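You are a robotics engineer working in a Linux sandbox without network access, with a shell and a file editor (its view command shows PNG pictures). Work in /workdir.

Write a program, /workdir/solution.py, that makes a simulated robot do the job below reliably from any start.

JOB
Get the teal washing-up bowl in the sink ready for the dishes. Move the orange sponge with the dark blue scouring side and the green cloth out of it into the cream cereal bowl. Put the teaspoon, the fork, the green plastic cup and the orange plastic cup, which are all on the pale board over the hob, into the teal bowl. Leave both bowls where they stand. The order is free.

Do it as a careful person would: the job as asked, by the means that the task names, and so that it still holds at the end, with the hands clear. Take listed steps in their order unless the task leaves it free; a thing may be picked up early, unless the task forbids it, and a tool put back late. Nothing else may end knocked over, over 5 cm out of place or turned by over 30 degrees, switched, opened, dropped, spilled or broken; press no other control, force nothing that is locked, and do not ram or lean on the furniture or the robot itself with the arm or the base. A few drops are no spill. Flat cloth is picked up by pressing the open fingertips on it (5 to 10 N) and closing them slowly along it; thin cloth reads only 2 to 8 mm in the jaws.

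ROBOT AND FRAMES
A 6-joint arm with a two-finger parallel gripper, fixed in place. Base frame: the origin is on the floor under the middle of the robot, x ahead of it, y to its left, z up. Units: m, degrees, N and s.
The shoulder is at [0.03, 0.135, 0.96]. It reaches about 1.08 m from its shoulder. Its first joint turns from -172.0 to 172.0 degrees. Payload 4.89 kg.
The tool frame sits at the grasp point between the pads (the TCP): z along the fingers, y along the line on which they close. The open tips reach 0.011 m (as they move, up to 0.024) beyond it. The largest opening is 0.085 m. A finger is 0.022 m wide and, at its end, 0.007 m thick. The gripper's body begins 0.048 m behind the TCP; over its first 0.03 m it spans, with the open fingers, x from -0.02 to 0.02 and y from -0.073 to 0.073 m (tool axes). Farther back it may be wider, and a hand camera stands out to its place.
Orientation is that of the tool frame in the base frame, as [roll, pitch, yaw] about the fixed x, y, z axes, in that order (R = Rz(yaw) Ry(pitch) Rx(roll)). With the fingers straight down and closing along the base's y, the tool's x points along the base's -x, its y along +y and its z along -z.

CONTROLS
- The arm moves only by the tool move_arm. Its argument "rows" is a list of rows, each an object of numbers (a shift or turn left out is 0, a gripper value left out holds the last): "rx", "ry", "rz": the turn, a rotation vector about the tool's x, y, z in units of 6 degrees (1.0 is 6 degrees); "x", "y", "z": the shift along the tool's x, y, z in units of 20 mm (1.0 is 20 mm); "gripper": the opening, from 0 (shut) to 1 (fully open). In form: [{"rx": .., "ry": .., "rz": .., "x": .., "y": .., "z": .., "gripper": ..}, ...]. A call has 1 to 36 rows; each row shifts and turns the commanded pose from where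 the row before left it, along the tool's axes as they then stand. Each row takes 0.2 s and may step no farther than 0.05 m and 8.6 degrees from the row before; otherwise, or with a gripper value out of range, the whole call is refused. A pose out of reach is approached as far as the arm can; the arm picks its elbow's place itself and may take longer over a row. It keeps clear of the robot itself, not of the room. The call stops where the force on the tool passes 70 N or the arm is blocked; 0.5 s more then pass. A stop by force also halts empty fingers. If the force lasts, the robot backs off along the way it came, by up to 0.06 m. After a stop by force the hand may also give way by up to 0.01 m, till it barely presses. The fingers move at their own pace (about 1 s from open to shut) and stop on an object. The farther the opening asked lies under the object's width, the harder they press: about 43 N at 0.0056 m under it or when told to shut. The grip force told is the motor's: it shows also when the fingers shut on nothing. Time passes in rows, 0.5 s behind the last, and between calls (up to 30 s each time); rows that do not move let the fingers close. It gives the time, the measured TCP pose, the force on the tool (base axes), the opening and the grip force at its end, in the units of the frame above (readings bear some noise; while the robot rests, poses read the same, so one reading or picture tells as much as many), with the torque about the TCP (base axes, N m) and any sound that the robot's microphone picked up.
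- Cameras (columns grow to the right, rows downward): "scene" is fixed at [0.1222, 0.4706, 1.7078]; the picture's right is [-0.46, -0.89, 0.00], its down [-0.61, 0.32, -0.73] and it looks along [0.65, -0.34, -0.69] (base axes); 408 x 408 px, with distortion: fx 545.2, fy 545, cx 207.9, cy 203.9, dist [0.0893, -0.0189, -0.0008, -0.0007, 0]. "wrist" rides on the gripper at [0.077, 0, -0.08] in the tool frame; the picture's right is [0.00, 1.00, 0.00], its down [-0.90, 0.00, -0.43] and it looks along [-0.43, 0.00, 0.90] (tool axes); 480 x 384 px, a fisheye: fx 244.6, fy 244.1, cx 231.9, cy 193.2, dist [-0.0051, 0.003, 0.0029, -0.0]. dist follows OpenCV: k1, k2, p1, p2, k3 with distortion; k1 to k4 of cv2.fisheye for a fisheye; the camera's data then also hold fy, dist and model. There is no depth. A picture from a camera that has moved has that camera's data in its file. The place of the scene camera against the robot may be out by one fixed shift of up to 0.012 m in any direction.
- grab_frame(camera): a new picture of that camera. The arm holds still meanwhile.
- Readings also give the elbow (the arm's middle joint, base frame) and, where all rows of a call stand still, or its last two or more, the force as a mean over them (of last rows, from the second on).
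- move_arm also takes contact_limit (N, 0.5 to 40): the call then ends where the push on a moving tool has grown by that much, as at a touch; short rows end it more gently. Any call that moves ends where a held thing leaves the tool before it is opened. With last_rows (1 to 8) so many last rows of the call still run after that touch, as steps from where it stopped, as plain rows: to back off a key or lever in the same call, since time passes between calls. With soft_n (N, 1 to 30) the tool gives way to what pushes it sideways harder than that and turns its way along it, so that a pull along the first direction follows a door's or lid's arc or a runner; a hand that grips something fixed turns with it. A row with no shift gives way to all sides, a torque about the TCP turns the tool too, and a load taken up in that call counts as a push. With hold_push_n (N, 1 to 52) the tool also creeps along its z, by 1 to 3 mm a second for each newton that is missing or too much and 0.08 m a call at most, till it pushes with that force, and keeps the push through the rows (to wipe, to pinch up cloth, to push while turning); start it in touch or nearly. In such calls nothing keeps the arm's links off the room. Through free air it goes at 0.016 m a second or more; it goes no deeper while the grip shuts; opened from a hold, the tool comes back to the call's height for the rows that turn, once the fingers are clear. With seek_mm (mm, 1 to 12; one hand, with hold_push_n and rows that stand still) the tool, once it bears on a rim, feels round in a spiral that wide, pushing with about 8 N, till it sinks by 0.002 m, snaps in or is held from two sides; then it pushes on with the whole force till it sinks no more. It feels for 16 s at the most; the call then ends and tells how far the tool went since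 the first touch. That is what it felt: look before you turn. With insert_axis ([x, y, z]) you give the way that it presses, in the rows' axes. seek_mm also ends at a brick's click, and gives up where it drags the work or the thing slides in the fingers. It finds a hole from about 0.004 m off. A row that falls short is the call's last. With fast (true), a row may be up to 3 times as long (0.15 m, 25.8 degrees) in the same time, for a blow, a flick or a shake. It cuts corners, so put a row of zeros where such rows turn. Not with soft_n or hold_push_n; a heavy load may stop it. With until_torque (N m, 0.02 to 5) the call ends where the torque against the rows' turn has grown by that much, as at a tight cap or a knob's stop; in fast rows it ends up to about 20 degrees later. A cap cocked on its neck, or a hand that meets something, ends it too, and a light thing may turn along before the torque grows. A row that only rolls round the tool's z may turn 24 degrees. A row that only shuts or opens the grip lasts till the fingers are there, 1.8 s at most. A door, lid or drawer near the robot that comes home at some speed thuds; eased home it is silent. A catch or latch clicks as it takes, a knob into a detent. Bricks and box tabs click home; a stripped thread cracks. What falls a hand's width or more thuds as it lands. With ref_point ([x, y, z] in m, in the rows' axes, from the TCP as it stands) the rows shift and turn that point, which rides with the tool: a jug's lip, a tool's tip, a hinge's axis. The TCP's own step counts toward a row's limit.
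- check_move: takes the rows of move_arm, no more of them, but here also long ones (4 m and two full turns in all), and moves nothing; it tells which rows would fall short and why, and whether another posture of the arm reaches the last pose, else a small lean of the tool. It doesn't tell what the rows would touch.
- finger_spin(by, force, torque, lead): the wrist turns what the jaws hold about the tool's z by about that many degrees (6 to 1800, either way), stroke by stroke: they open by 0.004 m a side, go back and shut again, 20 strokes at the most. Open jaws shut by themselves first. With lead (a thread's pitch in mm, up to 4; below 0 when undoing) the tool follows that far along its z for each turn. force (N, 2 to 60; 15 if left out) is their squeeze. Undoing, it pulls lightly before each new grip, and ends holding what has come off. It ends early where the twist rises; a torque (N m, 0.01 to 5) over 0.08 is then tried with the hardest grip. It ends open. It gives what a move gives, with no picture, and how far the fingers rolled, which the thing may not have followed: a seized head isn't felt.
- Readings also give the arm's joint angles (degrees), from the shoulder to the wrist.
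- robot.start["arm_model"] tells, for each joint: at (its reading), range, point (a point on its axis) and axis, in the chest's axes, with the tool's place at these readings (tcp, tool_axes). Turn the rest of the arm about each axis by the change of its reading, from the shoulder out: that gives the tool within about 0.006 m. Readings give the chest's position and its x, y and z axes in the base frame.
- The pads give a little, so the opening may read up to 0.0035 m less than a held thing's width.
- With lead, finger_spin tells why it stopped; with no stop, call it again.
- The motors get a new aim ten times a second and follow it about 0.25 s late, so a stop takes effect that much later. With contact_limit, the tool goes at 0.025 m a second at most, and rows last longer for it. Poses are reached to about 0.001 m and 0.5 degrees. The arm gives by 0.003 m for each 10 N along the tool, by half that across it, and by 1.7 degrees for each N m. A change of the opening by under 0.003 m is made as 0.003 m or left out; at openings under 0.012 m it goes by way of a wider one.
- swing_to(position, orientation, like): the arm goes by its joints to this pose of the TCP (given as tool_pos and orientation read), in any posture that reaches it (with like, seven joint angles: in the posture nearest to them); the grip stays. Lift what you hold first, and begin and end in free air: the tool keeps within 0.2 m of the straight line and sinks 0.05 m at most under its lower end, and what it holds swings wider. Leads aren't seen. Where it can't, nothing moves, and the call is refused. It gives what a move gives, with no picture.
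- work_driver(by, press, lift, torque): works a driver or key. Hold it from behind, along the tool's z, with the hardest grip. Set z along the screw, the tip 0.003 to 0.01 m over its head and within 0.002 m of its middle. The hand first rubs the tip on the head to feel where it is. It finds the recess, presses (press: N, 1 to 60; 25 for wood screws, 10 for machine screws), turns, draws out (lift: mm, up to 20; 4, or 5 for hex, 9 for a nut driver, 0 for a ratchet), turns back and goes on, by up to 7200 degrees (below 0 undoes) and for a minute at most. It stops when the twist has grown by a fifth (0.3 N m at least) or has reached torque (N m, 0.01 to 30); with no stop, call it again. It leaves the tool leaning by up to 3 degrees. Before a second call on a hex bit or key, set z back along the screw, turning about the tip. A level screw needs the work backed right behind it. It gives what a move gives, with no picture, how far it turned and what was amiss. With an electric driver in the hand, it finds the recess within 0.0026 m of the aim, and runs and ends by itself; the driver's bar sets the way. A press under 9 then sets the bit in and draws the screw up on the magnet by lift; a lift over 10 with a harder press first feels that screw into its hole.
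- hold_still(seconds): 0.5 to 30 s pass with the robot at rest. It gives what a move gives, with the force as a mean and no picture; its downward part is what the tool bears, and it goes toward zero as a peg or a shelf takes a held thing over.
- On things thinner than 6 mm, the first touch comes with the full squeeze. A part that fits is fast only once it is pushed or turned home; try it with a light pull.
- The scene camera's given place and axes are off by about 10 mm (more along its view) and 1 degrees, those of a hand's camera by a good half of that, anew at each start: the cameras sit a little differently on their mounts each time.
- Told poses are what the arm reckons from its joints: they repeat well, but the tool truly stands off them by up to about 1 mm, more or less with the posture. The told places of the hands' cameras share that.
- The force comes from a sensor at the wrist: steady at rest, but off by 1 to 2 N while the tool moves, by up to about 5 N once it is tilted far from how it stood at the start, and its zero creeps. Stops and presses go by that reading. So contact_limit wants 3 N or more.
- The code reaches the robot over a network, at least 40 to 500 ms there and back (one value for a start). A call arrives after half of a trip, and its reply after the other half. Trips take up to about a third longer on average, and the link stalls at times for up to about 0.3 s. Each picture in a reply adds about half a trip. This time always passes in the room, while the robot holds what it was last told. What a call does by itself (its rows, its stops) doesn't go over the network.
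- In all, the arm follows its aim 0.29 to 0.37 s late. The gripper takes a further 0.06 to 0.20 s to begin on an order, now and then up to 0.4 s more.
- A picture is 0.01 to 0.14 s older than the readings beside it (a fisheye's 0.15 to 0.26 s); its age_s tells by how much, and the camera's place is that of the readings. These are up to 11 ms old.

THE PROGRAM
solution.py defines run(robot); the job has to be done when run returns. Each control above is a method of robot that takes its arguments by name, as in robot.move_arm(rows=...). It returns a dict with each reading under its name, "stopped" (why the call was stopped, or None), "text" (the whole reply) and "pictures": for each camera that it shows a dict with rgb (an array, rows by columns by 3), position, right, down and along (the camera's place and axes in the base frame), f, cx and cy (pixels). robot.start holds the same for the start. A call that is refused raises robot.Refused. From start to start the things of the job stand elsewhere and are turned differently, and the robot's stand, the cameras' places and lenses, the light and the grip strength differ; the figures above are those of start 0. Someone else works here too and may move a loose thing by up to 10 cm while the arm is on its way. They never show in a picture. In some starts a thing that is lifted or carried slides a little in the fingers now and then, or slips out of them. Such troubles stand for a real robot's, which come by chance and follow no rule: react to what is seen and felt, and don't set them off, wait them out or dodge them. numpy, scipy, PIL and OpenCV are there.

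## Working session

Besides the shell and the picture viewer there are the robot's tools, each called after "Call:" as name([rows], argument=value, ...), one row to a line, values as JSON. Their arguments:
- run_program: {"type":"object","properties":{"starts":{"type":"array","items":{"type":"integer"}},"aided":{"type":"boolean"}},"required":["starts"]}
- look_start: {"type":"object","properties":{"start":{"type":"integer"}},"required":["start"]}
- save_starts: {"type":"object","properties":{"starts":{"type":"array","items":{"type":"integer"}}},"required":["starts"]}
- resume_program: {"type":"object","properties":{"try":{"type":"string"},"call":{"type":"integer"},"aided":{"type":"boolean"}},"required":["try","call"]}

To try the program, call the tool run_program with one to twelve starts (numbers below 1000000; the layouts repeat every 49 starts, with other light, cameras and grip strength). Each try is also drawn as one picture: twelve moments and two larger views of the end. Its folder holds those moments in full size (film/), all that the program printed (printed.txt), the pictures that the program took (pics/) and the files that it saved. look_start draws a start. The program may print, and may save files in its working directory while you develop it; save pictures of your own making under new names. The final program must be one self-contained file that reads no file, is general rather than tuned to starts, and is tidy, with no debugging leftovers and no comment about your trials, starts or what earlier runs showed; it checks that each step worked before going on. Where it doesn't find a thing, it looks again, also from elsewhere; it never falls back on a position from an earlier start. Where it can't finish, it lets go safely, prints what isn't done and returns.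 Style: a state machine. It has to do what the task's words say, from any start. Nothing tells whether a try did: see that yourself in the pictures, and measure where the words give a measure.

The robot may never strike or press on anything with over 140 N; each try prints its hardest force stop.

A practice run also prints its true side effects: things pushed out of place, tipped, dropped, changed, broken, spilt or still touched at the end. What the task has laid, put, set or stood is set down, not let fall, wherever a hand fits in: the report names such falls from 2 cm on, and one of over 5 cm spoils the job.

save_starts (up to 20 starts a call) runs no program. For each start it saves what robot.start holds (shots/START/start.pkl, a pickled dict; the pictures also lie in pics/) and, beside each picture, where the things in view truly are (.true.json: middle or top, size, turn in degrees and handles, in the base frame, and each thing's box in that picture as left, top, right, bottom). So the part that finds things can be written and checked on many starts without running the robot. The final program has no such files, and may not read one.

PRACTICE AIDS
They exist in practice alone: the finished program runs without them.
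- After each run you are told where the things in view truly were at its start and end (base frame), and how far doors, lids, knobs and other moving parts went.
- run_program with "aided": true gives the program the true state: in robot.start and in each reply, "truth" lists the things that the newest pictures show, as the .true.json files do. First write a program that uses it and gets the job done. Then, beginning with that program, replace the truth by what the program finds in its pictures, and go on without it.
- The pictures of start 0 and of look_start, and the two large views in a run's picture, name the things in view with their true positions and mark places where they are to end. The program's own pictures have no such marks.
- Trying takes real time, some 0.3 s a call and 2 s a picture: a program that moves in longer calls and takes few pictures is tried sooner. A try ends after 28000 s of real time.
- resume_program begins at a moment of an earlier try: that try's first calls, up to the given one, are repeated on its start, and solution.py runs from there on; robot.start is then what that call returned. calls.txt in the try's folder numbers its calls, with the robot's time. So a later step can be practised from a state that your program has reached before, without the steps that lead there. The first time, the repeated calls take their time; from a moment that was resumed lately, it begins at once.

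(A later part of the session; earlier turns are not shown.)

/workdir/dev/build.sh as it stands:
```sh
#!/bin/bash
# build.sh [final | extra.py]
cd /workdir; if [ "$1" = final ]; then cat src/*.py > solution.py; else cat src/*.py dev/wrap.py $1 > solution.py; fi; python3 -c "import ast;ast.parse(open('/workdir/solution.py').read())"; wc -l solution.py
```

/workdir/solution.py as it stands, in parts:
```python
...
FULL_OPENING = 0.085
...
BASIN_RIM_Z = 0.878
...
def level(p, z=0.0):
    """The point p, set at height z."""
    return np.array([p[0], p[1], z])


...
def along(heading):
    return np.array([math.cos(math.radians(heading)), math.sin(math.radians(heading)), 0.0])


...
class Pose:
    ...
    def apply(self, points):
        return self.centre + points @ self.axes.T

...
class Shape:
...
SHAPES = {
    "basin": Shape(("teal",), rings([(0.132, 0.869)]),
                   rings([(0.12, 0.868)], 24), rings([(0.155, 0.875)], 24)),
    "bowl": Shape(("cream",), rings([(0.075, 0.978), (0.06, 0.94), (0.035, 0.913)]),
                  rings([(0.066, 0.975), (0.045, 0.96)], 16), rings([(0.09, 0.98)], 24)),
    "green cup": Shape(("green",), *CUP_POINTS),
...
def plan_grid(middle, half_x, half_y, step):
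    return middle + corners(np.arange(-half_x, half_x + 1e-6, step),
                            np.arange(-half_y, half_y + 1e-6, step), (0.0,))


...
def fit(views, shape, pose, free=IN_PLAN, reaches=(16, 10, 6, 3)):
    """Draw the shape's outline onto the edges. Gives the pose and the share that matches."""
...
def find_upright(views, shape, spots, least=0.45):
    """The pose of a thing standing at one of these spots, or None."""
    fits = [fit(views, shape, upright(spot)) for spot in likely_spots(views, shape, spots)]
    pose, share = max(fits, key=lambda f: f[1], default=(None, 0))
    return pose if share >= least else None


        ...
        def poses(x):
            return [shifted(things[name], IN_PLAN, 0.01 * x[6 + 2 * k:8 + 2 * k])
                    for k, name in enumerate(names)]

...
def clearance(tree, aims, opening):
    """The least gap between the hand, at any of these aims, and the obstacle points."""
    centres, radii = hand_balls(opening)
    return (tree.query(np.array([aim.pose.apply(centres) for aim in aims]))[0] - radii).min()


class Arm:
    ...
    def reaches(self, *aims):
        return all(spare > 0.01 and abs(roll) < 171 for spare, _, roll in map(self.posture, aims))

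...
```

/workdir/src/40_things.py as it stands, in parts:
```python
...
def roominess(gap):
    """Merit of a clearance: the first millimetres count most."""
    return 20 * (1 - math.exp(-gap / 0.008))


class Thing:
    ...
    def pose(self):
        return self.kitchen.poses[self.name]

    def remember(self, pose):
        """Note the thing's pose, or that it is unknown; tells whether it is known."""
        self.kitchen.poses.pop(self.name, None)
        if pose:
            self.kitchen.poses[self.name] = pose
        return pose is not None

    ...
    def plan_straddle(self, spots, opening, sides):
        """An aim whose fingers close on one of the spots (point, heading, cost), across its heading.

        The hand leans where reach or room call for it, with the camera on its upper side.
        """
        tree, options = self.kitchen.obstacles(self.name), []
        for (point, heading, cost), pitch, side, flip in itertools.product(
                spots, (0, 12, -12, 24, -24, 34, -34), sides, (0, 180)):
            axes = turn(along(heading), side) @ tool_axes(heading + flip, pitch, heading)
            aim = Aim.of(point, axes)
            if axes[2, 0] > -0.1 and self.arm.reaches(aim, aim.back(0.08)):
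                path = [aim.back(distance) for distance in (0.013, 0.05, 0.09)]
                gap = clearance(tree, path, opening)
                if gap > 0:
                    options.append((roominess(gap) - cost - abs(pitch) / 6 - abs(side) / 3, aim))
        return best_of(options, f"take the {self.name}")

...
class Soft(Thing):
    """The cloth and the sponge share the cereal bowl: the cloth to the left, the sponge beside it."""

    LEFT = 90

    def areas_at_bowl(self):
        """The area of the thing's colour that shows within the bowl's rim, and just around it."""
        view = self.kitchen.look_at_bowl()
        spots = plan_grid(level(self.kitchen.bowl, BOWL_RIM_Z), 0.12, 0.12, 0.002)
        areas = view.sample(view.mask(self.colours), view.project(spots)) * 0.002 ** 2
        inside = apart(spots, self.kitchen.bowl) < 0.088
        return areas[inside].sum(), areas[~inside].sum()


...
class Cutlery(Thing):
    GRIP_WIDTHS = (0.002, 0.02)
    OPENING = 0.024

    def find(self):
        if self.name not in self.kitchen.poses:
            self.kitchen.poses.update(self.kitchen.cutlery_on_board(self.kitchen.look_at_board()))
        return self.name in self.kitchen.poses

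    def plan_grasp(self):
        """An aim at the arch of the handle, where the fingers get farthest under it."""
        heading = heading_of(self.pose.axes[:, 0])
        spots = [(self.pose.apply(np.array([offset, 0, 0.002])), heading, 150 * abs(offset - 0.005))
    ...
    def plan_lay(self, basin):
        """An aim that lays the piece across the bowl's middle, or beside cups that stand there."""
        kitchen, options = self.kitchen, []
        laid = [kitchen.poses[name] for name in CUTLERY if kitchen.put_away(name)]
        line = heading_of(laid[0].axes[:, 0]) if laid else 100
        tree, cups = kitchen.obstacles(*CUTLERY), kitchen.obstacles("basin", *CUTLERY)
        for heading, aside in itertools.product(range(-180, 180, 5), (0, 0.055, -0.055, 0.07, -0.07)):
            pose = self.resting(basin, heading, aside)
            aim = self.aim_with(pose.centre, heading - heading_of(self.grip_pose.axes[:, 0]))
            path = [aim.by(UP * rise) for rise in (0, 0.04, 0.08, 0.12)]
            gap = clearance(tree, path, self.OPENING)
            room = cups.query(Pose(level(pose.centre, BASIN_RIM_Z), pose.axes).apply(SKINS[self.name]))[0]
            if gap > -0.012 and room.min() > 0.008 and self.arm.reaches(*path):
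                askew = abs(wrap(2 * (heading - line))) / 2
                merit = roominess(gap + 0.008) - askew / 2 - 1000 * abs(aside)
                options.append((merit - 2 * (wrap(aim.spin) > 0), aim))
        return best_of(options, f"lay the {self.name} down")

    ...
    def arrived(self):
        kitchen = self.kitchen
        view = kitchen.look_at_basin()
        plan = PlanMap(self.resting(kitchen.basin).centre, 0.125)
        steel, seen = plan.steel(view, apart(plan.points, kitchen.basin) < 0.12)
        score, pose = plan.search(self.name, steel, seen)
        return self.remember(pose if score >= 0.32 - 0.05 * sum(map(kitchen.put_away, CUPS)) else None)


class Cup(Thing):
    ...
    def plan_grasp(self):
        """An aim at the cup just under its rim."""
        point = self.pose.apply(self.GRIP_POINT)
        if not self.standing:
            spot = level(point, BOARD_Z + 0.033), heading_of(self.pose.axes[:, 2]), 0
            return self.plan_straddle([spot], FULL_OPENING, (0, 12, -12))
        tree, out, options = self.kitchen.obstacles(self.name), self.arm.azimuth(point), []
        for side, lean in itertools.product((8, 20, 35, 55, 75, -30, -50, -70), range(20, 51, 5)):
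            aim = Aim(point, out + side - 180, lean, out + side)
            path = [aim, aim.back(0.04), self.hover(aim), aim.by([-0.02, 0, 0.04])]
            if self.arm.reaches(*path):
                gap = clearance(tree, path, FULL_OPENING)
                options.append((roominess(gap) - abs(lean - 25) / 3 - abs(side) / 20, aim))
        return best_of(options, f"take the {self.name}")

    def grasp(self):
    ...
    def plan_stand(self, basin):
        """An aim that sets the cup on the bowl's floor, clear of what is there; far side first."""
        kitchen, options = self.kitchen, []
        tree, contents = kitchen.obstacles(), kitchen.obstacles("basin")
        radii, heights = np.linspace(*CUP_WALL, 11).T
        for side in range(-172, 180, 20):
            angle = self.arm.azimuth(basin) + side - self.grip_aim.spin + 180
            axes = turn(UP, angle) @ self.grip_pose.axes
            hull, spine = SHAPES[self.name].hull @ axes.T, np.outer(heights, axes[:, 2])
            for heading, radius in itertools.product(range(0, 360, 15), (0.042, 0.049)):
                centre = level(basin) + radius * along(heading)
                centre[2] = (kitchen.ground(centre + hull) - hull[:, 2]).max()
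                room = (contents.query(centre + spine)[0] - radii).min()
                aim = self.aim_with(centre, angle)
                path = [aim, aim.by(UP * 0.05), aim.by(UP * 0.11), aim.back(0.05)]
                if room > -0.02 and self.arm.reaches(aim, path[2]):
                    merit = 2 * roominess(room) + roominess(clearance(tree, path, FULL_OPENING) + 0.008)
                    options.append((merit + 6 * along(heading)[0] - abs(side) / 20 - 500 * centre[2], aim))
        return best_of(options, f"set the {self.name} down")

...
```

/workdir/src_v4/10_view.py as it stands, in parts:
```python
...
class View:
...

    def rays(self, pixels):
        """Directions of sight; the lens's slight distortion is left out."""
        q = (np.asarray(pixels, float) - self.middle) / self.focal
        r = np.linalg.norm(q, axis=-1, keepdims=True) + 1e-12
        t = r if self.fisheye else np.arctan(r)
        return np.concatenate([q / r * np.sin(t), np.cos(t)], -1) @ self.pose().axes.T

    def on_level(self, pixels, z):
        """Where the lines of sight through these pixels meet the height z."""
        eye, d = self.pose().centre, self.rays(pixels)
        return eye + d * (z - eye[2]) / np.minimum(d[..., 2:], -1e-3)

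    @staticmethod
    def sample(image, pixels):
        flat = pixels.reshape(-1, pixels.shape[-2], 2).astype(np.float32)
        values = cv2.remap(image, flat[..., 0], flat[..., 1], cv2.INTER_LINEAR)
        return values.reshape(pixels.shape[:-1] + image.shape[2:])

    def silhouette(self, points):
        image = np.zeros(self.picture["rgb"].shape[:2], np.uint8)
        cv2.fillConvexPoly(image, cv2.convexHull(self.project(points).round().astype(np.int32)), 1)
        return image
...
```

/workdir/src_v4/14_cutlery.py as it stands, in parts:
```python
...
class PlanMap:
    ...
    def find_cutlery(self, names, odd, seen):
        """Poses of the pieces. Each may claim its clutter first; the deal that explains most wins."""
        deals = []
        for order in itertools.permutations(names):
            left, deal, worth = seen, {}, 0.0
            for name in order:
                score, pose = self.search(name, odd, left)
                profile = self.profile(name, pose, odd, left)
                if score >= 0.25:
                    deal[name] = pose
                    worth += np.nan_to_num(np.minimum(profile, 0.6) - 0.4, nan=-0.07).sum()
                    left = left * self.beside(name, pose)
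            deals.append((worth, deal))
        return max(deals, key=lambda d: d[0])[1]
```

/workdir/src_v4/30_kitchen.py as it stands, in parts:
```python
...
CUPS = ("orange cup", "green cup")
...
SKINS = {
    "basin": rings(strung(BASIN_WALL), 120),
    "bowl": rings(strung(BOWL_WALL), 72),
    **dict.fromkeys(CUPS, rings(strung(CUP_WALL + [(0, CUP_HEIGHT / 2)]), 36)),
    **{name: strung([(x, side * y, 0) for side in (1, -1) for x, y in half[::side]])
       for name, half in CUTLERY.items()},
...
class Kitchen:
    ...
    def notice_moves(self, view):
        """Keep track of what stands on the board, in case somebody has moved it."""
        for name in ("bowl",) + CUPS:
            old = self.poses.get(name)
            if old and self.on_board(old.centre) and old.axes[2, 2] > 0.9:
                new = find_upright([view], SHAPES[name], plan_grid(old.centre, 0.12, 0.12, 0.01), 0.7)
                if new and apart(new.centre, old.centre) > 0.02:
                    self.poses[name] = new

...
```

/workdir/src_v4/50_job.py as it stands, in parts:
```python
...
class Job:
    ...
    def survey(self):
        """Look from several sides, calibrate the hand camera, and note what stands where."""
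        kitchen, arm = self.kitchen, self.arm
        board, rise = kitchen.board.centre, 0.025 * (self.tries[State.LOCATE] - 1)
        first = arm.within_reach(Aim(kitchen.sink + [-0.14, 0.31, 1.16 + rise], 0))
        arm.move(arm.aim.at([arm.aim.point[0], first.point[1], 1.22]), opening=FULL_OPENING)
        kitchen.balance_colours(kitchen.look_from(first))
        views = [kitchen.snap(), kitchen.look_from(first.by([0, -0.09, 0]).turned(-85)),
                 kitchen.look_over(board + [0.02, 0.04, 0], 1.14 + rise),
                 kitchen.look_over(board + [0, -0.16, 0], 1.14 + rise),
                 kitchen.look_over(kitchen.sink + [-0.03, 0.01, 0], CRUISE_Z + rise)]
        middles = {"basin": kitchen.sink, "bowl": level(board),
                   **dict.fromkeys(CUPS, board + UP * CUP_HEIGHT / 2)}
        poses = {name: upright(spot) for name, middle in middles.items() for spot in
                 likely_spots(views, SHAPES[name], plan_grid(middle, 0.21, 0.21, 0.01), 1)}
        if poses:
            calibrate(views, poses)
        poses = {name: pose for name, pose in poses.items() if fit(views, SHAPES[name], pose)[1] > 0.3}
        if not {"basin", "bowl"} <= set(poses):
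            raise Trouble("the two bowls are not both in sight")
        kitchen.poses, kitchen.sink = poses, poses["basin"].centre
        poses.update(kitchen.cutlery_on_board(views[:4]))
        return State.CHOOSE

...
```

```bash
cd /workdir; python3 - <<'E'
def edit(p, pairs):
    s=open(p).read()
    for a,b in pairs:
        assert s.count(a)==1,(a,s.count(a)); s=s.replace(a,b)
    open(p,'w').write(s)
edit('src/14_cutlery.py',[('"""Poses of the pieces. Each may claim its clutter first; the deal that explains most wins."""','"""Poses of the pieces. Each gets to claim clutter first; what explains most wins."""')])
edit('src/30_kitchen.py',[('''                new = find_upright([view], SHAPES[name], plan_grid(old.centre, 0.12, 0.12, 0.01), 0.7)
''','''                spots = plan_grid(old.centre, 0.12, 0.12, 0.01)
                new = find_upright([view], SHAPES[name], spots, 0.7)
''')])
edit('src/40_things.py',[
('"""An aim whose fingers close on one of the spots (point, heading, cost), across its heading.','"""An aim that closes on one of the spots (point, heading, cost), across its heading.'),
('"""The cloth and the sponge share the cereal bowl: the cloth to the left, the sponge beside it."""','"""Cloth and sponge share the cereal bowl: the cloth to the left, the sponge beside it."""'),
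('''        for heading, aside in itertools.product(range(-180, 180, 5), (0, 0.055, -0.055, 0.07, -0.07)):
''','''        for heading, aside in itertools.product(range(-180, 180, 5), self.ASIDES):
'''),
('''    GRIP_WIDTHS = (0.002, 0.02)
    OPENING = 0.024
''','''    GRIP_WIDTHS = (0.002, 0.02)
    OPENING = 0.024
    ASIDES = (0, 0.055, -0.055, 0.07, -0.07)
'''),
('''            room = cups.query(Pose(level(pose.centre, BASIN_RIM_Z), pose.axes).apply(SKINS[self.name]))[0]
            if gap > -0.012 and room.min() > 0.008 and self.arm.reaches(*path):
''','''            passing = Pose(level(pose.centre, BASIN_RIM_Z), pose.axes).apply(SKINS[self.name])
            if gap > -0.012 and cups.query(passing)[0].min() > 0.008 and self.arm.reaches(*path):
'''),
('''        return self.remember(pose if score >= 0.32 - 0.05 * sum(map(kitchen.put_away, CUPS)) else None)
''','''        least = 0.32 - 0.05 * sum(map(kitchen.put_away, CUPS))
        return self.remember(pose if score >= least else None)
'''),
('''                    merit = 2 * roominess(room) + roominess(clearance(tree, path, FULL_OPENING) + 0.008)
                    options.append((merit + 6 * along(heading)[0] - abs(side) / 20 - 500 * centre[2], aim))
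''','''                    gap = clearance(tree, path, FULL_OPENING)
                    merit = 2 * roominess(room) + roominess(gap + 0.008) + 6 * along(heading)[0]
                    options.append((merit - abs(side) / 20 - 500 * centre[2], aim))
'''),
])
edit('src/50_job.py',[('''        poses = {name: pose for name, pose in poses.items() if fit(views, SHAPES[name], pose)[1] > 0.3}
''','''        poses = {name: pose for name, pose in poses.items()
                 if fit(views, SHAPES[name], pose)[1] > 0.3}
''')])
E
cat src/*.py | awk 'length>100{print NR": "length": "$0}'
dev/build.sh final; python3 - <<'E'
import ast,re,collections
s=open('/workdir/solution.py').read(); t=ast.parse(s)
names=set()
for n in ast.walk(t):
    if isinstance(n,(ast.FunctionDef,ast.ClassDef)): names.add(n.name)
    elif isinstance(n,ast.Name) and isinstance(n.ctx,ast.Store): names.add(n.id)
    elif isinstance(n,ast.Attribute) and isinstance(n.ctx,ast.Store): names.add(n.attr)
    elif isinstance(n,ast.alias): names.add(n.asname or n.name)
c=collections.Counter(re.findall(r'\w+',s))
print([n for n in names if c[n]<2])
# unused locals / args
for f in ast.walk(t):
    if isinstance(f,ast.FunctionDef):
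        st={n.id for n in ast.walk(f) if isinstance(n,ast.Name) and isinstance(n.ctx,ast.Store)}|{a.arg for a in f.args.args}
        ld={n.id for n in ast.walk(f) if isinstance(n,ast.Name) and isinstance(n.ctx,ast.Load)}
        u=st-ld-{'_','self'}
        if u: print(f.name,u)
E
```

```text
1565 solution.py
['let_go', 'park', 'review', 'choose', 'recover', 'on_level', 'locate', 'verify', 'survey']
```

```bash
cd /workdir; grep -n "rays\|on_level" src/*.py; python3 - <<'E'
p='src/10_view.py'; s=open(p).read()
a=s.index('    def rays(self'); b=s.index('    @staticmethod\n    def sample')
s=s[:a]+s[b:]; open(p,'w').write(s)
E
dev/build.sh final; dev/build.sh; grep -c . solution.py
```

```text
src/10_view.py:53:    def rays(self, pixels):
src/10_view.py:60:    def on_level(self, pixels, z):
src/10_view.py:62:        eye, d = self.pose().centre, self.rays(pixels)
1553 solution.py
1595 solution.py
1315
```

Call:
run_program(starts=[297,300,304,308,316,326,334,301,302,303,305,306], aided=false)

```text
start 297: the program ran to its end; ended at 334 s after 153 calls; force stops 0; side effects: none; picture: runs/035_start297/film.png
truly, at the start (base frame, m): scouring sponge middle [0.895, -0.179, 0.819]; cereal bowl middle [0.717, 0.221, 0.946], turned 169.0 degrees; microfibre cloth middle [0.874, -0.088, 0.792], its own corners [[0.818, -0.024, 0.842], [0.789, -0.16, 0.805], [0.925, -0.096, 0.812], [0.947, -0.06, 0.824]], 41% lying open; teaspoon middle [0.86, 0.343, 0.919], turned -175.0 degrees; washing-up bowl middle [0.866, -0.11, 0.824], turned -87.0 degrees; fork middle [0.725, 0.434, 0.923], turned 2.0 degrees; plastic cup middle [0.929, 0.21, 0.962], turned 94.0 degrees; plastic cup middle [0.903, 0.428, 0.962], turned -53.0 degrees
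truly, at the end (base frame, m): scouring sponge middle [0.715, 0.198, 0.974]; cereal bowl middle [0.717, 0.23, 0.946], turned 169.0 degrees; microfibre cloth middle [0.721, 0.255, 0.965], its own corners [[0.693, 0.27, 0.936], [0.731, 0.203, 0.925], [0.76, 0.262, 0.945], [0.72, 0.28, 0.938]], 15% lying open; teaspoon middle [0.866, -0.11, 0.781], turned 100.0 degrees; washing-up bowl middle [0.866, -0.111, 0.824], turned -87.0 degrees; fork middle [0.864, -0.112, 0.817], turned 100.0 degrees; plastic cup middle [0.82, -0.111, 0.824], turned 73.0 degrees; plastic cup middle [0.917, -0.111, 0.824], turned -87.0 degrees
truly, parts that move: flame guard turns from 0 (shut) to 94 (open) degrees: 94 at the start, 94 to 94 on the way, 94 at the end; front ring knob turns from 0 (shut) to 150 (open) degrees: 0 at the start, 0 to 0 on the way, 0 at the end; rear ring knob turns from 0 (shut) to 150 (open) degrees: 0 at the start, 0 to 0 on the way, 0 at the end; large ring knob turns from 0 (shut) to 150 (open) degrees: 0 at the start, 0 to 0 on the way, 0 at the end; folding leaf turns from 0 (shut) to 165 (open) degrees: -0 at the start, -0 to -0 on the way, -0 at the end; sink plug's pull ring turns from 0 (shut) to 180 (open) degrees: -0 at the start, -0 to -0 on the way, -0 at the end; worktop lid turns from 0 (shut) to 97 (open) degrees: 97 at the start, 97 to 97 on the way, 97 at the end; tap spout turns from 0 (shut) to 90 (open) degrees: 0 at the start, 0 to 0 on the way, 0 at the end
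GRASP: the fork is no longer under the fingers
The job is done.

start 300: the program ran to its end; ended at 324 s after 142 calls; force stops 0; side effects: none; picture: runs/035_start300/film.png
truly, at the start (base frame, m): scouring sponge middle [0.945, -0.279, 0.819]; cereal bowl middle [0.805, 0.127, 0.946], turned -11.0 degrees; microfibre cloth middle [0.924, -0.188, 0.792], its own corners [[0.868, -0.124, 0.842], [0.839, -0.26, 0.805], [0.975, -0.196, 0.812], [0.997, -0.16, 0.824]], 41% lying open; teaspoon middle [0.899, 0.339, 0.919], turned 87.0 degrees; washing-up bowl middle [0.916, -0.211, 0.824], turned -87.0 degrees; fork middle [0.763, 0.377, 0.923], turned -160.0 degrees; plastic cup middle [0.954, 0.098, 0.962], turned -4.0 degrees; plastic cup middle [0.988, 0.285, 0.962], turned -98.0 degrees
truly, at the end (base frame, m): scouring sponge middle [0.806, 0.1, 0.978]; cereal bowl middle [0.807, 0.137, 0.946], turned -16.0 degrees; microfibre cloth middle [0.817, 0.153, 0.961], its own corners [[0.791, 0.188, 0.944], [0.761, 0.153, 0.946], [0.829, 0.133, 0.931], [0.796, 0.193, 0.955]], 19% lying open; teaspoon middle [0.911, -0.213, 0.781], turned 103.0 degrees; washing-up bowl middle [0.911, -0.211, 0.824], turned -87.0 degrees; fork middle [0.911, -0.211, 0.818], turned 101.0 degrees; plastic cup middle [0.867, -0.222, 0.824], turned -6.0 degrees; plastic cup middle [0.96, -0.212, 0.824], turned -130.0 degrees; hob cover board middle [0.837, 0.229, 0.906], turned -93.0 degrees
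truly, parts that move: flame guard turns from 0 (shut) to 94 (open) degrees: 94 at the start, 94 to 94 on the way, 94 at the end; front ring knob turns from 0 (shut) to 150 (open) degrees: 0 at the start, 0 to 0 on the way, 0 at the end; rear ring knob turns from 0 (shut) to 150 (open) degrees: 0 at the start, 0 to 0 on the way, 0 at the end; folding leaf turns from 0 (shut) to 165 (open) degrees: -0 at the start, -0 to -0 on the way, -0 at the end; large ring knob turns from 0 (shut) to 150 (open) degrees: 0 at the start, 0 to 0 on the way, 0 at the end; sink plug's pull ring turns from 0 (shut) to 180 (open) degrees: -0 at the start, -0 to -0 on the way, -0 at the end; worktop lid turns from 0 (shut) to 97 (open) degrees: 97 at the start, 97 to 97 on the way, 97 at the end; tap spout turns from 0 (shut) to 90 (open) degrees: 0 at the start, 0 to 0 on the way, 0 at the end
The job is done.

start 304: the program ran to its end; ended at 341 s after 141 calls; force stops 0; side effects: none; picture: runs/035_start304/film.png
truly, at the start (base frame, m): scouring sponge middle [0.845, -0.229, 0.819]; cereal bowl middle [0.709, 0.16, 0.946], turned 11.0 degrees; microfibre cloth middle [0.824, -0.138, 0.792], its own corners [[0.768, -0.074, 0.842], [0.739, -0.21, 0.805], [0.875, -0.146, 0.812], [0.897, -0.11, 0.824]], 41% lying open; teaspoon middle [0.787, 0.359, 0.919], turned -90.0 degrees; washing-up bowl middle [0.816, -0.161, 0.824], turned -87.0 degrees; fork middle [0.642, 0.388, 0.923], turned -6.0 degrees; plastic cup middle [0.86, 0.18, 0.962], turned -90.0 degrees; plastic cup middle [0.859, 0.393, 0.962], turned -1.0 degrees
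truly, at the end (base frame, m): scouring sponge middle [0.709, 0.125, 0.975]; cereal bowl middle [0.71, 0.166, 0.946], turned 10.0 degrees; microfibre cloth middle [0.715, 0.185, 0.964], its own corners [[0.703, 0.202, 0.929], [0.684, 0.197, 0.931], [0.757, 0.21, 0.97], [0.733, 0.208, 0.938]], 16% lying open; teaspoon middle [0.815, -0.162, 0.781], turned -83.0 degrees; washing-up bowl middle [0.816, -0.162, 0.824], turned -87.0 degrees; fork middle [0.816, -0.163, 0.818], turned -80.0 degrees; plastic cup middle [0.77, -0.163, 0.824], turned -114.0 degrees; plastic cup middle [0.866, -0.162, 0.824], turned -38.0 degrees; hob cover board middle [0.737, 0.279, 0.906], turned -93.0 degrees
truly, parts that move: flame guard turns from 0 (shut) to 94 (open) degrees: 94 at the start, 94 to 94 on the way, 94 at the end; front ring knob turns from 0 (shut) to 150 (open) degrees: 0 at the start, 0 to 0 on the way, 0 at the end; rear ring knob turns from 0 (shut) to 150 (open) degrees: 0 at the start, 0 to 0 on the way, 0 at the end; folding leaf turns from 0 (shut) to 165 (open) degrees: -0 at the start, -0 to -0 on the way, -0 at the end; tap spout turns from 0 (shut) to 90 (open) degrees: 0 at the start, 0 to 0 on the way, 0 at the end; sink plug's pull ring turns from 0 (shut) to 180 (open) degrees: -0 at the start, -0 to -0 on the way, -0 at the end; worktop lid turns from 0 (shut) to 97 (open) degrees: 97 at the start, 97 to 97 on the way, 97 at the end; hot tap turns from 0 (shut) to 120 (open) degrees: 0 at the start, 0 to 0 on the way, 0 at the end
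The job is done.

start 308: the program ran to its end; ended at 345 s after 155 calls; force stops 0; side effects: none; picture: runs/035_start308/film.png
truly, at the start (base frame, m): scouring sponge middle [0.945, -0.179, 0.819]; cereal bowl middle [0.799, 0.206, 0.946], turned -92.0 degrees; microfibre cloth middle [0.924, -0.088, 0.792], its own corners [[0.868, -0.024, 0.842], [0.839, -0.16, 0.805], [0.975, -0.096, 0.812], [0.997, -0.06, 0.824]], 41% lying open; teaspoon middle [0.965, 0.302, 0.919], turned 176.0 degrees; washing-up bowl middle [0.916, -0.111, 0.824], turned -87.0 degrees; fork middle [0.722, 0.353, 0.923], turned -156.0 degrees; plastic cup middle [0.99, 0.211, 0.962], turned -176.0 degrees; plastic cup middle [0.914, 0.449, 0.962], turned -104.0 degrees
truly, at the end (base frame, m): scouring sponge middle [0.801, 0.176, 0.973]; cereal bowl middle [0.8, 0.208, 0.946], turned -92.0 degrees; microfibre cloth middle [0.806, 0.23, 0.965], its own corners [[0.778, 0.232, 0.923], [0.811, 0.178, 0.925], [0.823, 0.21, 0.935], [0.83, 0.236, 0.932]], 19% lying open; teaspoon middle [0.917, -0.114, 0.781], turned 99.0 degrees; washing-up bowl middle [0.916, -0.113, 0.824], turned -87.0 degrees; fork middle [0.916, -0.111, 0.816], turned 100.0 degrees; plastic cup middle [0.867, -0.112, 0.824], turned 163.0 degrees; plastic cup middle [0.962, -0.1, 0.824], turned -139.0 degrees; hob cover board middle [0.837, 0.329, 0.906], turned -93.0 degrees
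truly, parts that move: flame guard turns from 0 (shut) to 94 (open) degrees: 94 at the start, 94 to 94 on the way, 94 at the end; rear ring knob turns from 0 (shut) to 150 (open) degrees: 0 at the start, 0 to 0 on the way, 0 at the end; front ring knob turns from 0 (shut) to 150 (open) degrees: 0 at the start, 0 to 0 on the way, 0 at the end; large ring knob turns from 0 (shut) to 150 (open) degrees: 0 at the start, 0 to 0 on the way, 0 at the end; folding leaf turns from 0 (shut) to 165 (open) degrees: -0 at the start, -0 to -0 on the way, -0 at the end; sink plug's pull ring turns from 0 (shut) to 180 (open) degrees: -0 at the start, -0 to -0 on the way, -0 at the end; tap spout turns from 0 (shut) to 90 (open) degrees: 0 at the start, 0 to 0 on the way, 0 at the end; hot tap turns from 0 (shut) to 120 (open) degrees: 0 at the start, 0 to 0 on the way, 0 at the end
GRASP: the fork is no longer under the fingers
The job is done.

start 316: the program ran to its end; ended at 364 s after 145 calls; force stops 0; side effects: none; picture: runs/035_start316/film.png
truly, at the start (base frame, m): scouring sponge middle [0.895, -0.229, 0.819]; cereal bowl middle [0.761, 0.157, 0.946], turned -81.0 degrees; microfibre cloth middle [0.874, -0.138, 0.792], its own corners [[0.818, -0.074, 0.842], [0.789, -0.21, 0.805], [0.925, -0.146, 0.812], [0.947, -0.11, 0.824]], 41% lying open; teaspoon middle [0.652, 0.336, 0.919], turned 9.0 degrees; washing-up bowl middle [0.866, -0.161, 0.824], turned -87.0 degrees; fork middle [0.901, 0.417, 0.923], turned 172.0 degrees; plastic cup middle [0.931, 0.123, 0.962], turned -170.0 degrees; plastic cup middle [0.878, 0.329, 0.962], turned -100.0 degrees
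truly, at the end (base frame, m): scouring sponge middle [0.763, 0.125, 0.975]; cereal bowl middle [0.761, 0.165, 0.946], turned -81.0 degrees; microfibre cloth middle [0.767, 0.182, 0.965], its own corners [[0.742, 0.206, 0.936], [0.734, 0.19, 0.935], [0.798, 0.215, 0.964], [0.764, 0.215, 0.94]], 17% lying open; teaspoon middle [0.856, -0.152, 0.782], turned -85.0 degrees; washing-up bowl middle [0.857, -0.155, 0.825], turned -91.0 degrees; fork middle [0.863, -0.152, 0.818], turned 99.0 degrees; plastic cup middle [0.81, -0.155, 0.825], turned 171.0 degrees; plastic cup middle [0.906, -0.143, 0.825], turned -133.0 degrees
truly, parts that move: flame guard turns from 0 (shut) to 94 (open) degrees: 94 at the start, 94 to 94 on the way, 94 at the end; rear ring knob turns from 0 (shut) to 150 (open) degrees: 0 at the start, 0 to 0 on the way, 0 at the end; front ring knob turns from 0 (shut) to 150 (open) degrees: 0 at the start, 0 to 0 on the way, 0 at the end; large ring knob turns from 0 (shut) to 150 (open) degrees: 0 at the start, 0 to 0 on the way, 0 at the end; folding leaf turns from 0 (shut) to 165 (open) degrees: -0 at the start, -0 to -0 on the way, -0 at the end; sink plug's pull ring turns from 0 (shut) to 180 (open) degrees: -0 at the start, -0 to -0 on the way, -0 at the end; worktop lid turns from 0 (shut) to 97 (open) degrees: 97 at the start, 97 to 97 on the way, 97 at the end; tap spout turns from 0 (shut) to 90 (open) degrees: 0 at the start, 0 to 0 on the way, 0 at the end
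The job is done.

start 326: the program ran to its end; ended at 340 s after 153 calls; force stops 0; side effects: none; picture: runs/035_start326/film.png
truly, at the start (base frame, m): scouring sponge middle [0.845, -0.279, 0.819]; cereal bowl middle [0.69, 0.13, 0.946], turned -90.0 degrees; microfibre cloth middle [0.824, -0.188, 0.792], its own corners [[0.768, -0.124, 0.842], [0.739, -0.26, 0.805], [0.875, -0.196, 0.812], [0.897, -0.16, 0.824]], 41% lying open; teaspoon middle [0.635, 0.248, 0.919], turned -5.0 degrees; washing-up bowl middle [0.816, -0.21, 0.824], turned -87.0 degrees; fork middle [0.739, 0.378, 0.923], turned 6.0 degrees; plastic cup middle [0.877, 0.137, 0.962], turned -83.0 degrees; plastic cup middle [0.803, 0.295, 0.962], turned 23.0 degrees
truly, at the end (base frame, m): scouring sponge middle [0.687, 0.102, 0.978]; cereal bowl middle [0.69, 0.138, 0.946], turned -90.0 degrees; microfibre cloth middle [0.693, 0.153, 0.962], its own corners [[0.707, 0.086, 0.945], [0.708, 0.129, 0.922], [0.744, 0.197, 0.985], [0.687, 0.196, 0.949]], 18% lying open; teaspoon middle [0.815, -0.212, 0.781], turned 99.0 degrees; washing-up bowl middle [0.815, -0.21, 0.824], turned -87.0 degrees; fork middle [0.815, -0.21, 0.818], turned 101.0 degrees; plastic cup middle [0.768, -0.209, 0.824], turned -109.0 degrees; plastic cup middle [0.864, -0.208, 0.824], turned -13.0 degrees; hob cover board middle [0.737, 0.229, 0.906], turned -93.0 degrees
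truly, parts that move: flame guard turns from 0 (shut) to 94 (open) degrees: 94 at the start, 94 to 94 on the way, 94 at the end; front ring knob turns from 0 (shut) to 150 (open) degrees: 0 at the start, 0 to 0 on the way, 0 at the end; folding leaf turns from 0 (shut) to 165 (open) degrees: -0 at the start, -0 to -0 on the way, -0 at the end; sink plug's pull ring turns from 0 (shut) to 180 (open) degrees: -0 at the start, -0 to -0 on the way, -0 at the end; worktop lid turns from 0 (shut) to 97 (open) degrees: 97 at the start, 97 to 97 on the way, 97 at the end; tap spout turns from 0 (shut) to 90 (open) degrees: 0 at the start, 0 to 0 on the way, 0 at the end; hot tap turns from 0 (shut) to 120 (open) degrees: 0 at the start, 0 to 0 on the way, 0 at the end; cold tap turns from 0 (shut) to 120 (open) degrees: 0 at the start, 0 to 0 on the way, 0 at the end
GRASP: stopped in row 5: the held thing left the tool; the commanded p
The job is done.

start 334: the program ran to its end; ended at 303 s after 140 calls; force stops 0; side effects: none; picture: runs/035_start334/film.png
truly, at the start (base frame, m): scouring sponge middle [0.845, -0.179, 0.819]; cereal bowl middle [0.665, 0.223, 0.946], turned -103.0 degrees; microfibre cloth middle [0.824, -0.088, 0.792], its own corners [[0.768, -0.024, 0.842], [0.739, -0.16, 0.805], [0.875, -0.096, 0.812], [0.897, -0.06, 0.824]], 41% lying open; teaspoon middle [0.663, 0.359, 0.919], turned -3.0 degrees; washing-up bowl middle [0.816, -0.111, 0.824], turned -87.0 degrees; fork middle [0.691, 0.501, 0.923], turned -1.0 degrees; plastic cup middle [0.836, 0.24, 0.962], turned -151.0 degrees; plastic cup middle [0.842, 0.356, 0.962], turned 137.0 degrees
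truly, at the end (base frame, m): scouring sponge middle [0.668, 0.198, 0.971]; cereal bowl middle [0.665, 0.226, 0.946], turned -103.0 degrees; microfibre cloth middle [0.668, 0.243, 0.969], its own corners [[0.616, 0.245, 0.943], [0.639, 0.243, 0.925], [0.725, 0.25, 0.97], [0.66, 0.262, 0.927]], 16% lying open; teaspoon middle [0.816, -0.105, 0.781], turned -80.0 degrees; washing-up bowl middle [0.816, -0.107, 0.824], turned -87.0 degrees; fork middle [0.817, -0.109, 0.816], turned -80.0 degrees; plastic cup middle [0.766, -0.108, 0.824], turned -177.0 degrees; plastic cup middle [0.865, -0.106, 0.824], turned 77.0 degrees
truly, parts that move: flame guard turns from 0 (shut) to 94 (open) degrees: 94 at the start, 94 to 94 on the way, 94 at the end; rear ring knob turns from 0 (shut) to 150 (open) degrees: 0 at the start, 0 to 0 on the way, 0 at the end; front ring knob turns from 0 (shut) to 150 (open) degrees: 0 at the start, 0 to 0 on the way, 0 at the end; large ring knob turns from 0 (shut) to 150 (open) degrees: 0 at the start, 0 to 0 on the way, 0 at the end; folding leaf turns from 0 (shut) to 165 (open) degrees: -0 at the start, -0 to -0 on the way, -0 at the end; sink plug's pull ring turns from 0 (shut) to 180 (open) degrees: -0 at the start, -0 to -0 on the way, -0 at the end; tap spout turns from 0 (shut) to 90 (open) degrees: 0 at the start, 0 to 0 on the way, 0 at the end; hot tap turns from 0 (shut) to 120 (open) degrees: 0 at the start, 0 to 0 on the way, 0 at the end
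The job is done.

start 301: the program ran to its end; ended at 319 s after 146 calls; force stops 0; side effects: none; picture: runs/035_start301/film.png
truly, at the start (base frame, m): scouring sponge middle [0.895, -0.229, 0.819]; cereal bowl middle [0.721, 0.183, 0.946], turned 31.0 degrees; microfibre cloth middle [0.874, -0.138, 0.792], its own corners [[0.818, -0.074, 0.842], [0.789, -0.21, 0.805], [0.925, -0.146, 0.812], [0.947, -0.11, 0.824]], 41% lying open; teaspoon middle [0.763, 0.343, 0.919], turned 175.0 degrees; washing-up bowl middle [0.866, -0.161, 0.824], turned -87.0 degrees; fork middle [0.74, 0.42, 0.923], turned 0.0 degrees; plastic cup middle [0.923, 0.145, 0.962], turned 115.0 degrees; plastic cup middle [0.934, 0.428, 0.962], turned -83.0 degrees
truly, at the end (base frame, m): scouring sponge middle [0.718, 0.162, 0.971]; cereal bowl middle [0.722, 0.191, 0.946], turned 30.0 degrees; microfibre cloth middle [0.728, 0.213, 0.967], its own corners [[0.697, 0.24, 0.948], [0.719, 0.164, 0.923], [0.756, 0.226, 0.939], [0.722, 0.24, 0.937]], 17% lying open; teaspoon middle [0.864, -0.159, 0.781], turned -80.0 degrees; washing-up bowl middle [0.866, -0.16, 0.824], turned -87.0 degrees; fork middle [0.865, -0.161, 0.817], turned -80.0 degrees; plastic cup middle [0.821, -0.173, 0.824], turned 114.0 degrees; plastic cup middle [0.917, -0.159, 0.824], turned -120.0 degrees
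truly, parts that move: flame guard turns from 0 (shut) to 94 (open) degrees: 94 at the start, 94 to 94 on the way, 94 at the end; rear ring knob turns from 0 (shut) to 150 (open) degrees: 0 at the start, 0 to 0 on the way, 0 at the end; large ring knob turns from 0 (shut) to 150 (open) degrees: 0 at the start, 0 to 0 on the way, 0 at the end; front ring knob turns from 0 (shut) to 150 (open) degrees: 0 at the start, 0 to 0 on the way, 0 at the end; folding leaf turns from 0 (shut) to 165 (open) degrees: -0 at the start, -0 to -0 on the way, -0 at the end; sink plug's pull ring turns from 0 (shut) to 180 (open) degrees: -0 at the start, -0 to -0 on the way, -0 at the end; tap spout turns from 0 (shut) to 90 (open) degrees: 0 at the start, 0 to 0 on the way, 0 at the end; hot tap turns from 0 (shut) to 120 (open) degrees: 0 at the start, 0 to 0 on the way, 0 at the end
The job is done.

start 302: the program ran to its end; ended at 358 s after 154 calls; force stops 0; side effects: none; picture: runs/035_start302/film.png
truly, at the start (base frame, m): scouring sponge middle [0.845, -0.229, 0.819]; cereal bowl middle [0.67, 0.189, 0.946], turned -16.0 degrees; microfibre cloth middle [0.824, -0.138, 0.792], its own corners [[0.768, -0.074, 0.842], [0.739, -0.21, 0.805], [0.875, -0.146, 0.812], [0.897, -0.11, 0.824]], 41% lying open; teaspoon middle [0.717, 0.326, 0.919], turned 14.0 degrees; washing-up bowl middle [0.816, -0.161, 0.824], turned -87.0 degrees; fork middle [0.664, 0.396, 0.923], turned -175.0 degrees; plastic cup middle [0.855, 0.146, 0.962], turned -141.0 degrees; plastic cup middle [0.861, 0.422, 0.962], turned -71.0 degrees; hob cover board middle [0.737, 0.279, 0.906], turned -93.0 degrees
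truly, at the end (base frame, m): scouring sponge middle [0.669, 0.165, 0.971]; cereal bowl middle [0.67, 0.199, 0.946], turned -18.0 degrees; microfibre cloth middle [0.669, 0.224, 0.967], its own corners [[0.66, 0.251, 0.943], [0.649, 0.219, 0.922], [0.697, 0.237, 0.942], [0.68, 0.236, 0.929]], 15% lying open; teaspoon middle [0.815, -0.166, 0.784], turned -81.0 degrees; washing-up bowl middle [0.817, -0.167, 0.824], turned -88.0 degrees; fork middle [0.815, -0.162, 0.812], turned -80.0 degrees; plastic cup middle [0.772, -0.18, 0.824], turned -144.0 degrees; plastic cup middle [0.866, -0.166, 0.824], turned -108.0 degrees
truly, parts that move: flame guard turns from 0 (shut) to 94 (open) degrees: 94 at the start, 94 to 94 on the way, 94 at the end; rear ring knob turns from 0 (shut) to 150 (open) degrees: 0 at the start, 0 to 0 on the way, 0 at the end; front ring knob turns from 0 (shut) to 150 (open) degrees: 0 at the start, 0 to 0 on the way, 0 at the end; folding leaf turns from 0 (shut) to 165 (open) degrees: -0 at the start, -0 to -0 on the way, -0 at the end; sink plug's pull ring turns from 0 (shut) to 180 (open) degrees: -0 at the start, -0 to -0 on the way, -0 at the end; worktop lid turns from 0 (shut) to 97 (open) degrees: 97 at the start, 97 to 97 on the way, 97 at the end; tap spout turns from 0 (shut) to 90 (open) degrees: 0 at the start, 0 to 0 on the way, 0 at the end; hot tap turns from 0 (shut) to 120 (open) degrees: 0 at the start, 0 to 0 on the way, 0 at the end
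GRASP: the teaspoon is no longer under the fingers
The job is done.

start 303: the program ran to its end; ended at 293 s after 142 calls; force stops 0; side effects: none; picture: runs/035_start303/film.png
truly, at the start (base frame, m): scouring sponge middle [0.845, -0.229, 0.819]; cereal bowl middle [0.683, 0.156, 0.946], turned 10.0 degrees; microfibre cloth middle [0.824, -0.138, 0.792], its own corners [[0.768, -0.074, 0.842], [0.739, -0.21, 0.805], [0.875, -0.146, 0.812], [0.897, -0.11, 0.824]], 41% lying open; teaspoon middle [0.641, 0.303, 0.919], turned -167.0 degrees; washing-up bowl middle [0.816, -0.16, 0.824], turned -87.0 degrees; fork middle [0.747, 0.377, 0.923], turned -92.0 degrees; plastic cup middle [0.868, 0.121, 0.962], turned -1.0 degrees; plastic cup middle [0.88, 0.422, 0.962], turned 43.0 degrees
truly, at the end (base frame, m): scouring sponge middle [0.686, 0.127, 0.97]; cereal bowl middle [0.683, 0.158, 0.946], turned 10.0 degrees; microfibre cloth middle [0.695, 0.18, 0.971], its own corners [[0.667, 0.197, 0.933], [0.664, 0.127, 0.928], [0.7, 0.166, 0.943], [0.711, 0.201, 0.941]], 20% lying open; teaspoon middle [0.816, -0.162, 0.781], turned 99.0 degrees; washing-up bowl middle [0.816, -0.159, 0.824], turned -87.0 degrees; fork middle [0.815, -0.157, 0.816], turned 101.0 degrees; plastic cup middle [0.768, -0.162, 0.824], turned -24.0 degrees; plastic cup middle [0.865, -0.16, 0.824], turned 3.0 degrees
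truly, parts that move: flame guard turns from 0 (shut) to 94 (open) degrees: 94 at the start, 94 to 94 on the way, 94 at the end; front ring knob turns from 0 (shut) to 150 (open) degrees: 0 at the start, 0 to 0 on the way, 0 at the end; folding leaf turns from 0 (shut) to 165 (open) degrees: -0 at the start, -0 to -0 on the way, -0 at the end; sink plug's pull ring turns from 0 (shut) to 180 (open) degrees: -0 at the start, -0 to -0 on the way, -0 at the end; worktop lid turns from 0 (shut) to 97 (open) degrees: 97 at the start, 97 to 97 on the way, 97 at the end; tap spout turns from 0 (shut) to 90 (open) degrees: 0 at the start, 0 to 0 on the way, 0 at the end; hot tap turns from 0 (shut) to 120 (open) degrees: 0 at the start, 0 to 0 on the way, 0 at the end; cold tap turns from 0 (shut) to 120 (open) degrees: 0 at the start, 0 to 0 on the way, 0 at the end
The job is done.

start 305: the program ran to its end; ended at 347 s after 157 calls; force stops 0; side effects: none; picture: runs/035_start305/film.png
truly, at the start (base frame, m): scouring sponge middle [0.945, -0.179, 0.819]; cereal bowl middle [0.79, 0.23, 0.946], turned -90.0 degrees; microfibre cloth middle [0.924, -0.088, 0.792], its own corners [[0.868, -0.024, 0.842], [0.839, -0.16, 0.805], [0.975, -0.096, 0.812], [0.997, -0.06, 0.824]], 41% lying open; teaspoon middle [0.724, 0.35, 0.919], turned 8.0 degrees; washing-up bowl middle [0.916, -0.111, 0.824], turned -87.0 degrees; fork middle [0.741, 0.427, 0.923], turned 167.0 degrees; plastic cup middle [0.929, 0.204, 0.962], turned -117.0 degrees; plastic cup middle [0.999, 0.422, 0.962], turned -1.0 degrees
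truly, at the end (base frame, m): scouring sponge middle [0.792, 0.203, 0.971]; cereal bowl middle [0.793, 0.233, 0.946], turned -92.0 degrees; microfibre cloth middle [0.803, 0.255, 0.967], its own corners [[0.769, 0.265, 0.93], [0.773, 0.193, 0.934], [0.854, 0.213, 0.971], [0.825, 0.27, 0.938]], 18% lying open; teaspoon middle [0.915, -0.113, 0.781], turned 100.0 degrees; washing-up bowl middle [0.915, -0.108, 0.824], turned -86.0 degrees; fork middle [0.915, -0.11, 0.816], turned -86.0 degrees; plastic cup middle [0.867, -0.108, 0.824], turned -137.0 degrees; plastic cup middle [0.965, -0.107, 0.824], turned -32.0 degrees
truly, parts that move: flame guard turns from 0 (shut) to 94 (open) degrees: 94 at the start, 94 to 94 on the way, 94 at the end; front ring knob turns from 0 (shut) to 150 (open) degrees: 0 at the start, 0 to 0 on the way, 0 at the end; rear ring knob turns from 0 (shut) to 150 (open) degrees: 0 at the start, 0 to 0 on the way, 0 at the end; large ring knob turns from 0 (shut) to 150 (open) degrees: 0 at the start, 0 to 0 on the way, 0 at the end; folding leaf turns from 0 (shut) to 165 (open) degrees: -0 at the start, -0 to -0 on the way, -0 at the end; sink plug's pull ring turns from 0 (shut) to 180 (open) degrees: -0 at the start, -0 to -0 on the way, -0 at the end; worktop lid turns from 0 (shut) to 97 (open) degrees: 97 at the start, 97 to 97 on the way, 97 at the end; tap spout turns from 0 (shut) to 90 (open) degrees: 0 at the start, 0 to 0 on the way, 0 at the end
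GRASP: the fork is no longer under the fingers
The job is done.

start 306: the program ran to its end; ended at 333 s after 157 calls; force stops 0; side effects: none; picture: runs/035_start306/film.png
truly, at the start (base frame, m): scouring sponge middle [0.895, -0.229, 0.819]; cereal bowl middle [0.741, 0.193, 0.946], turned 78.0 degrees; microfibre cloth middle [0.874, -0.138, 0.792], its own corners [[0.818, -0.074, 0.842], [0.789, -0.21, 0.805], [0.925, -0.146, 0.812], [0.947, -0.11, 0.824]], 41% lying open; teaspoon middle [0.722, 0.335, 0.919], turned -9.0 degrees; washing-up bowl middle [0.866, -0.161, 0.824], turned -87.0 degrees; fork middle [0.74, 0.42, 0.923], turned 0.0 degrees; plastic cup middle [0.925, 0.127, 0.962], turned 141.0 degrees; plastic cup middle [0.92, 0.403, 0.962], turned -122.0 degrees
truly, at the end (base frame, m): scouring sponge middle [0.742, 0.162, 0.973]; cereal bowl middle [0.741, 0.194, 0.946], turned 78.0 degrees; microfibre cloth middle [0.75, 0.216, 0.964], its own corners [[0.712, 0.221, 0.93], [0.73, 0.156, 0.93], [0.773, 0.197, 0.93], [0.768, 0.222, 0.93]], 19% lying open; teaspoon middle [0.867, -0.168, 0.781], turned 99.0 degrees; washing-up bowl middle [0.866, -0.164, 0.824], turned -87.0 degrees; fork middle [0.865, -0.163, 0.817], turned 100.0 degrees; plastic cup middle [0.819, -0.163, 0.824], turned 121.0 degrees; plastic cup middle [0.914, -0.152, 0.824], turned -159.0 degrees
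truly, parts that move: flame guard turns from 0 (shut) to 94 (open) degrees: 94 at the start, 94 to 94 on the way, 94 at the end; front ring knob turns from 0 (shut) to 150 (open) degrees: 0 at the start, 0 to 0 on the way, 0 at the end; folding leaf turns from 0 (shut) to 165 (open) degrees: -0 at the start, -0 to -0 on the way, -0 at the end; sink plug's pull ring turns from 0 (shut) to 180 (open) degrees: -0 at the start, -0 to -0 on the way, -0 at the end; worktop lid turns from 0 (shut) to 97 (open) degrees: 97 at the start, 97 to 97 on the way, 97 at the end; tap spout turns from 0 (shut) to 90 (open) degrees: 0 at the start, 0 to 0 on the way, 0 at the end; hot tap turns from 0 (shut) to 120 (open) degrees: 0 at the start, 0 to 0 on the way, 0 at the end; cold tap turns from 0 (shut) to 120 (open) degrees: 0 at the start, 0 to 0 on the way, 0 at the end
GRASP: the fork is no longer under the fingers
The job is done.
```

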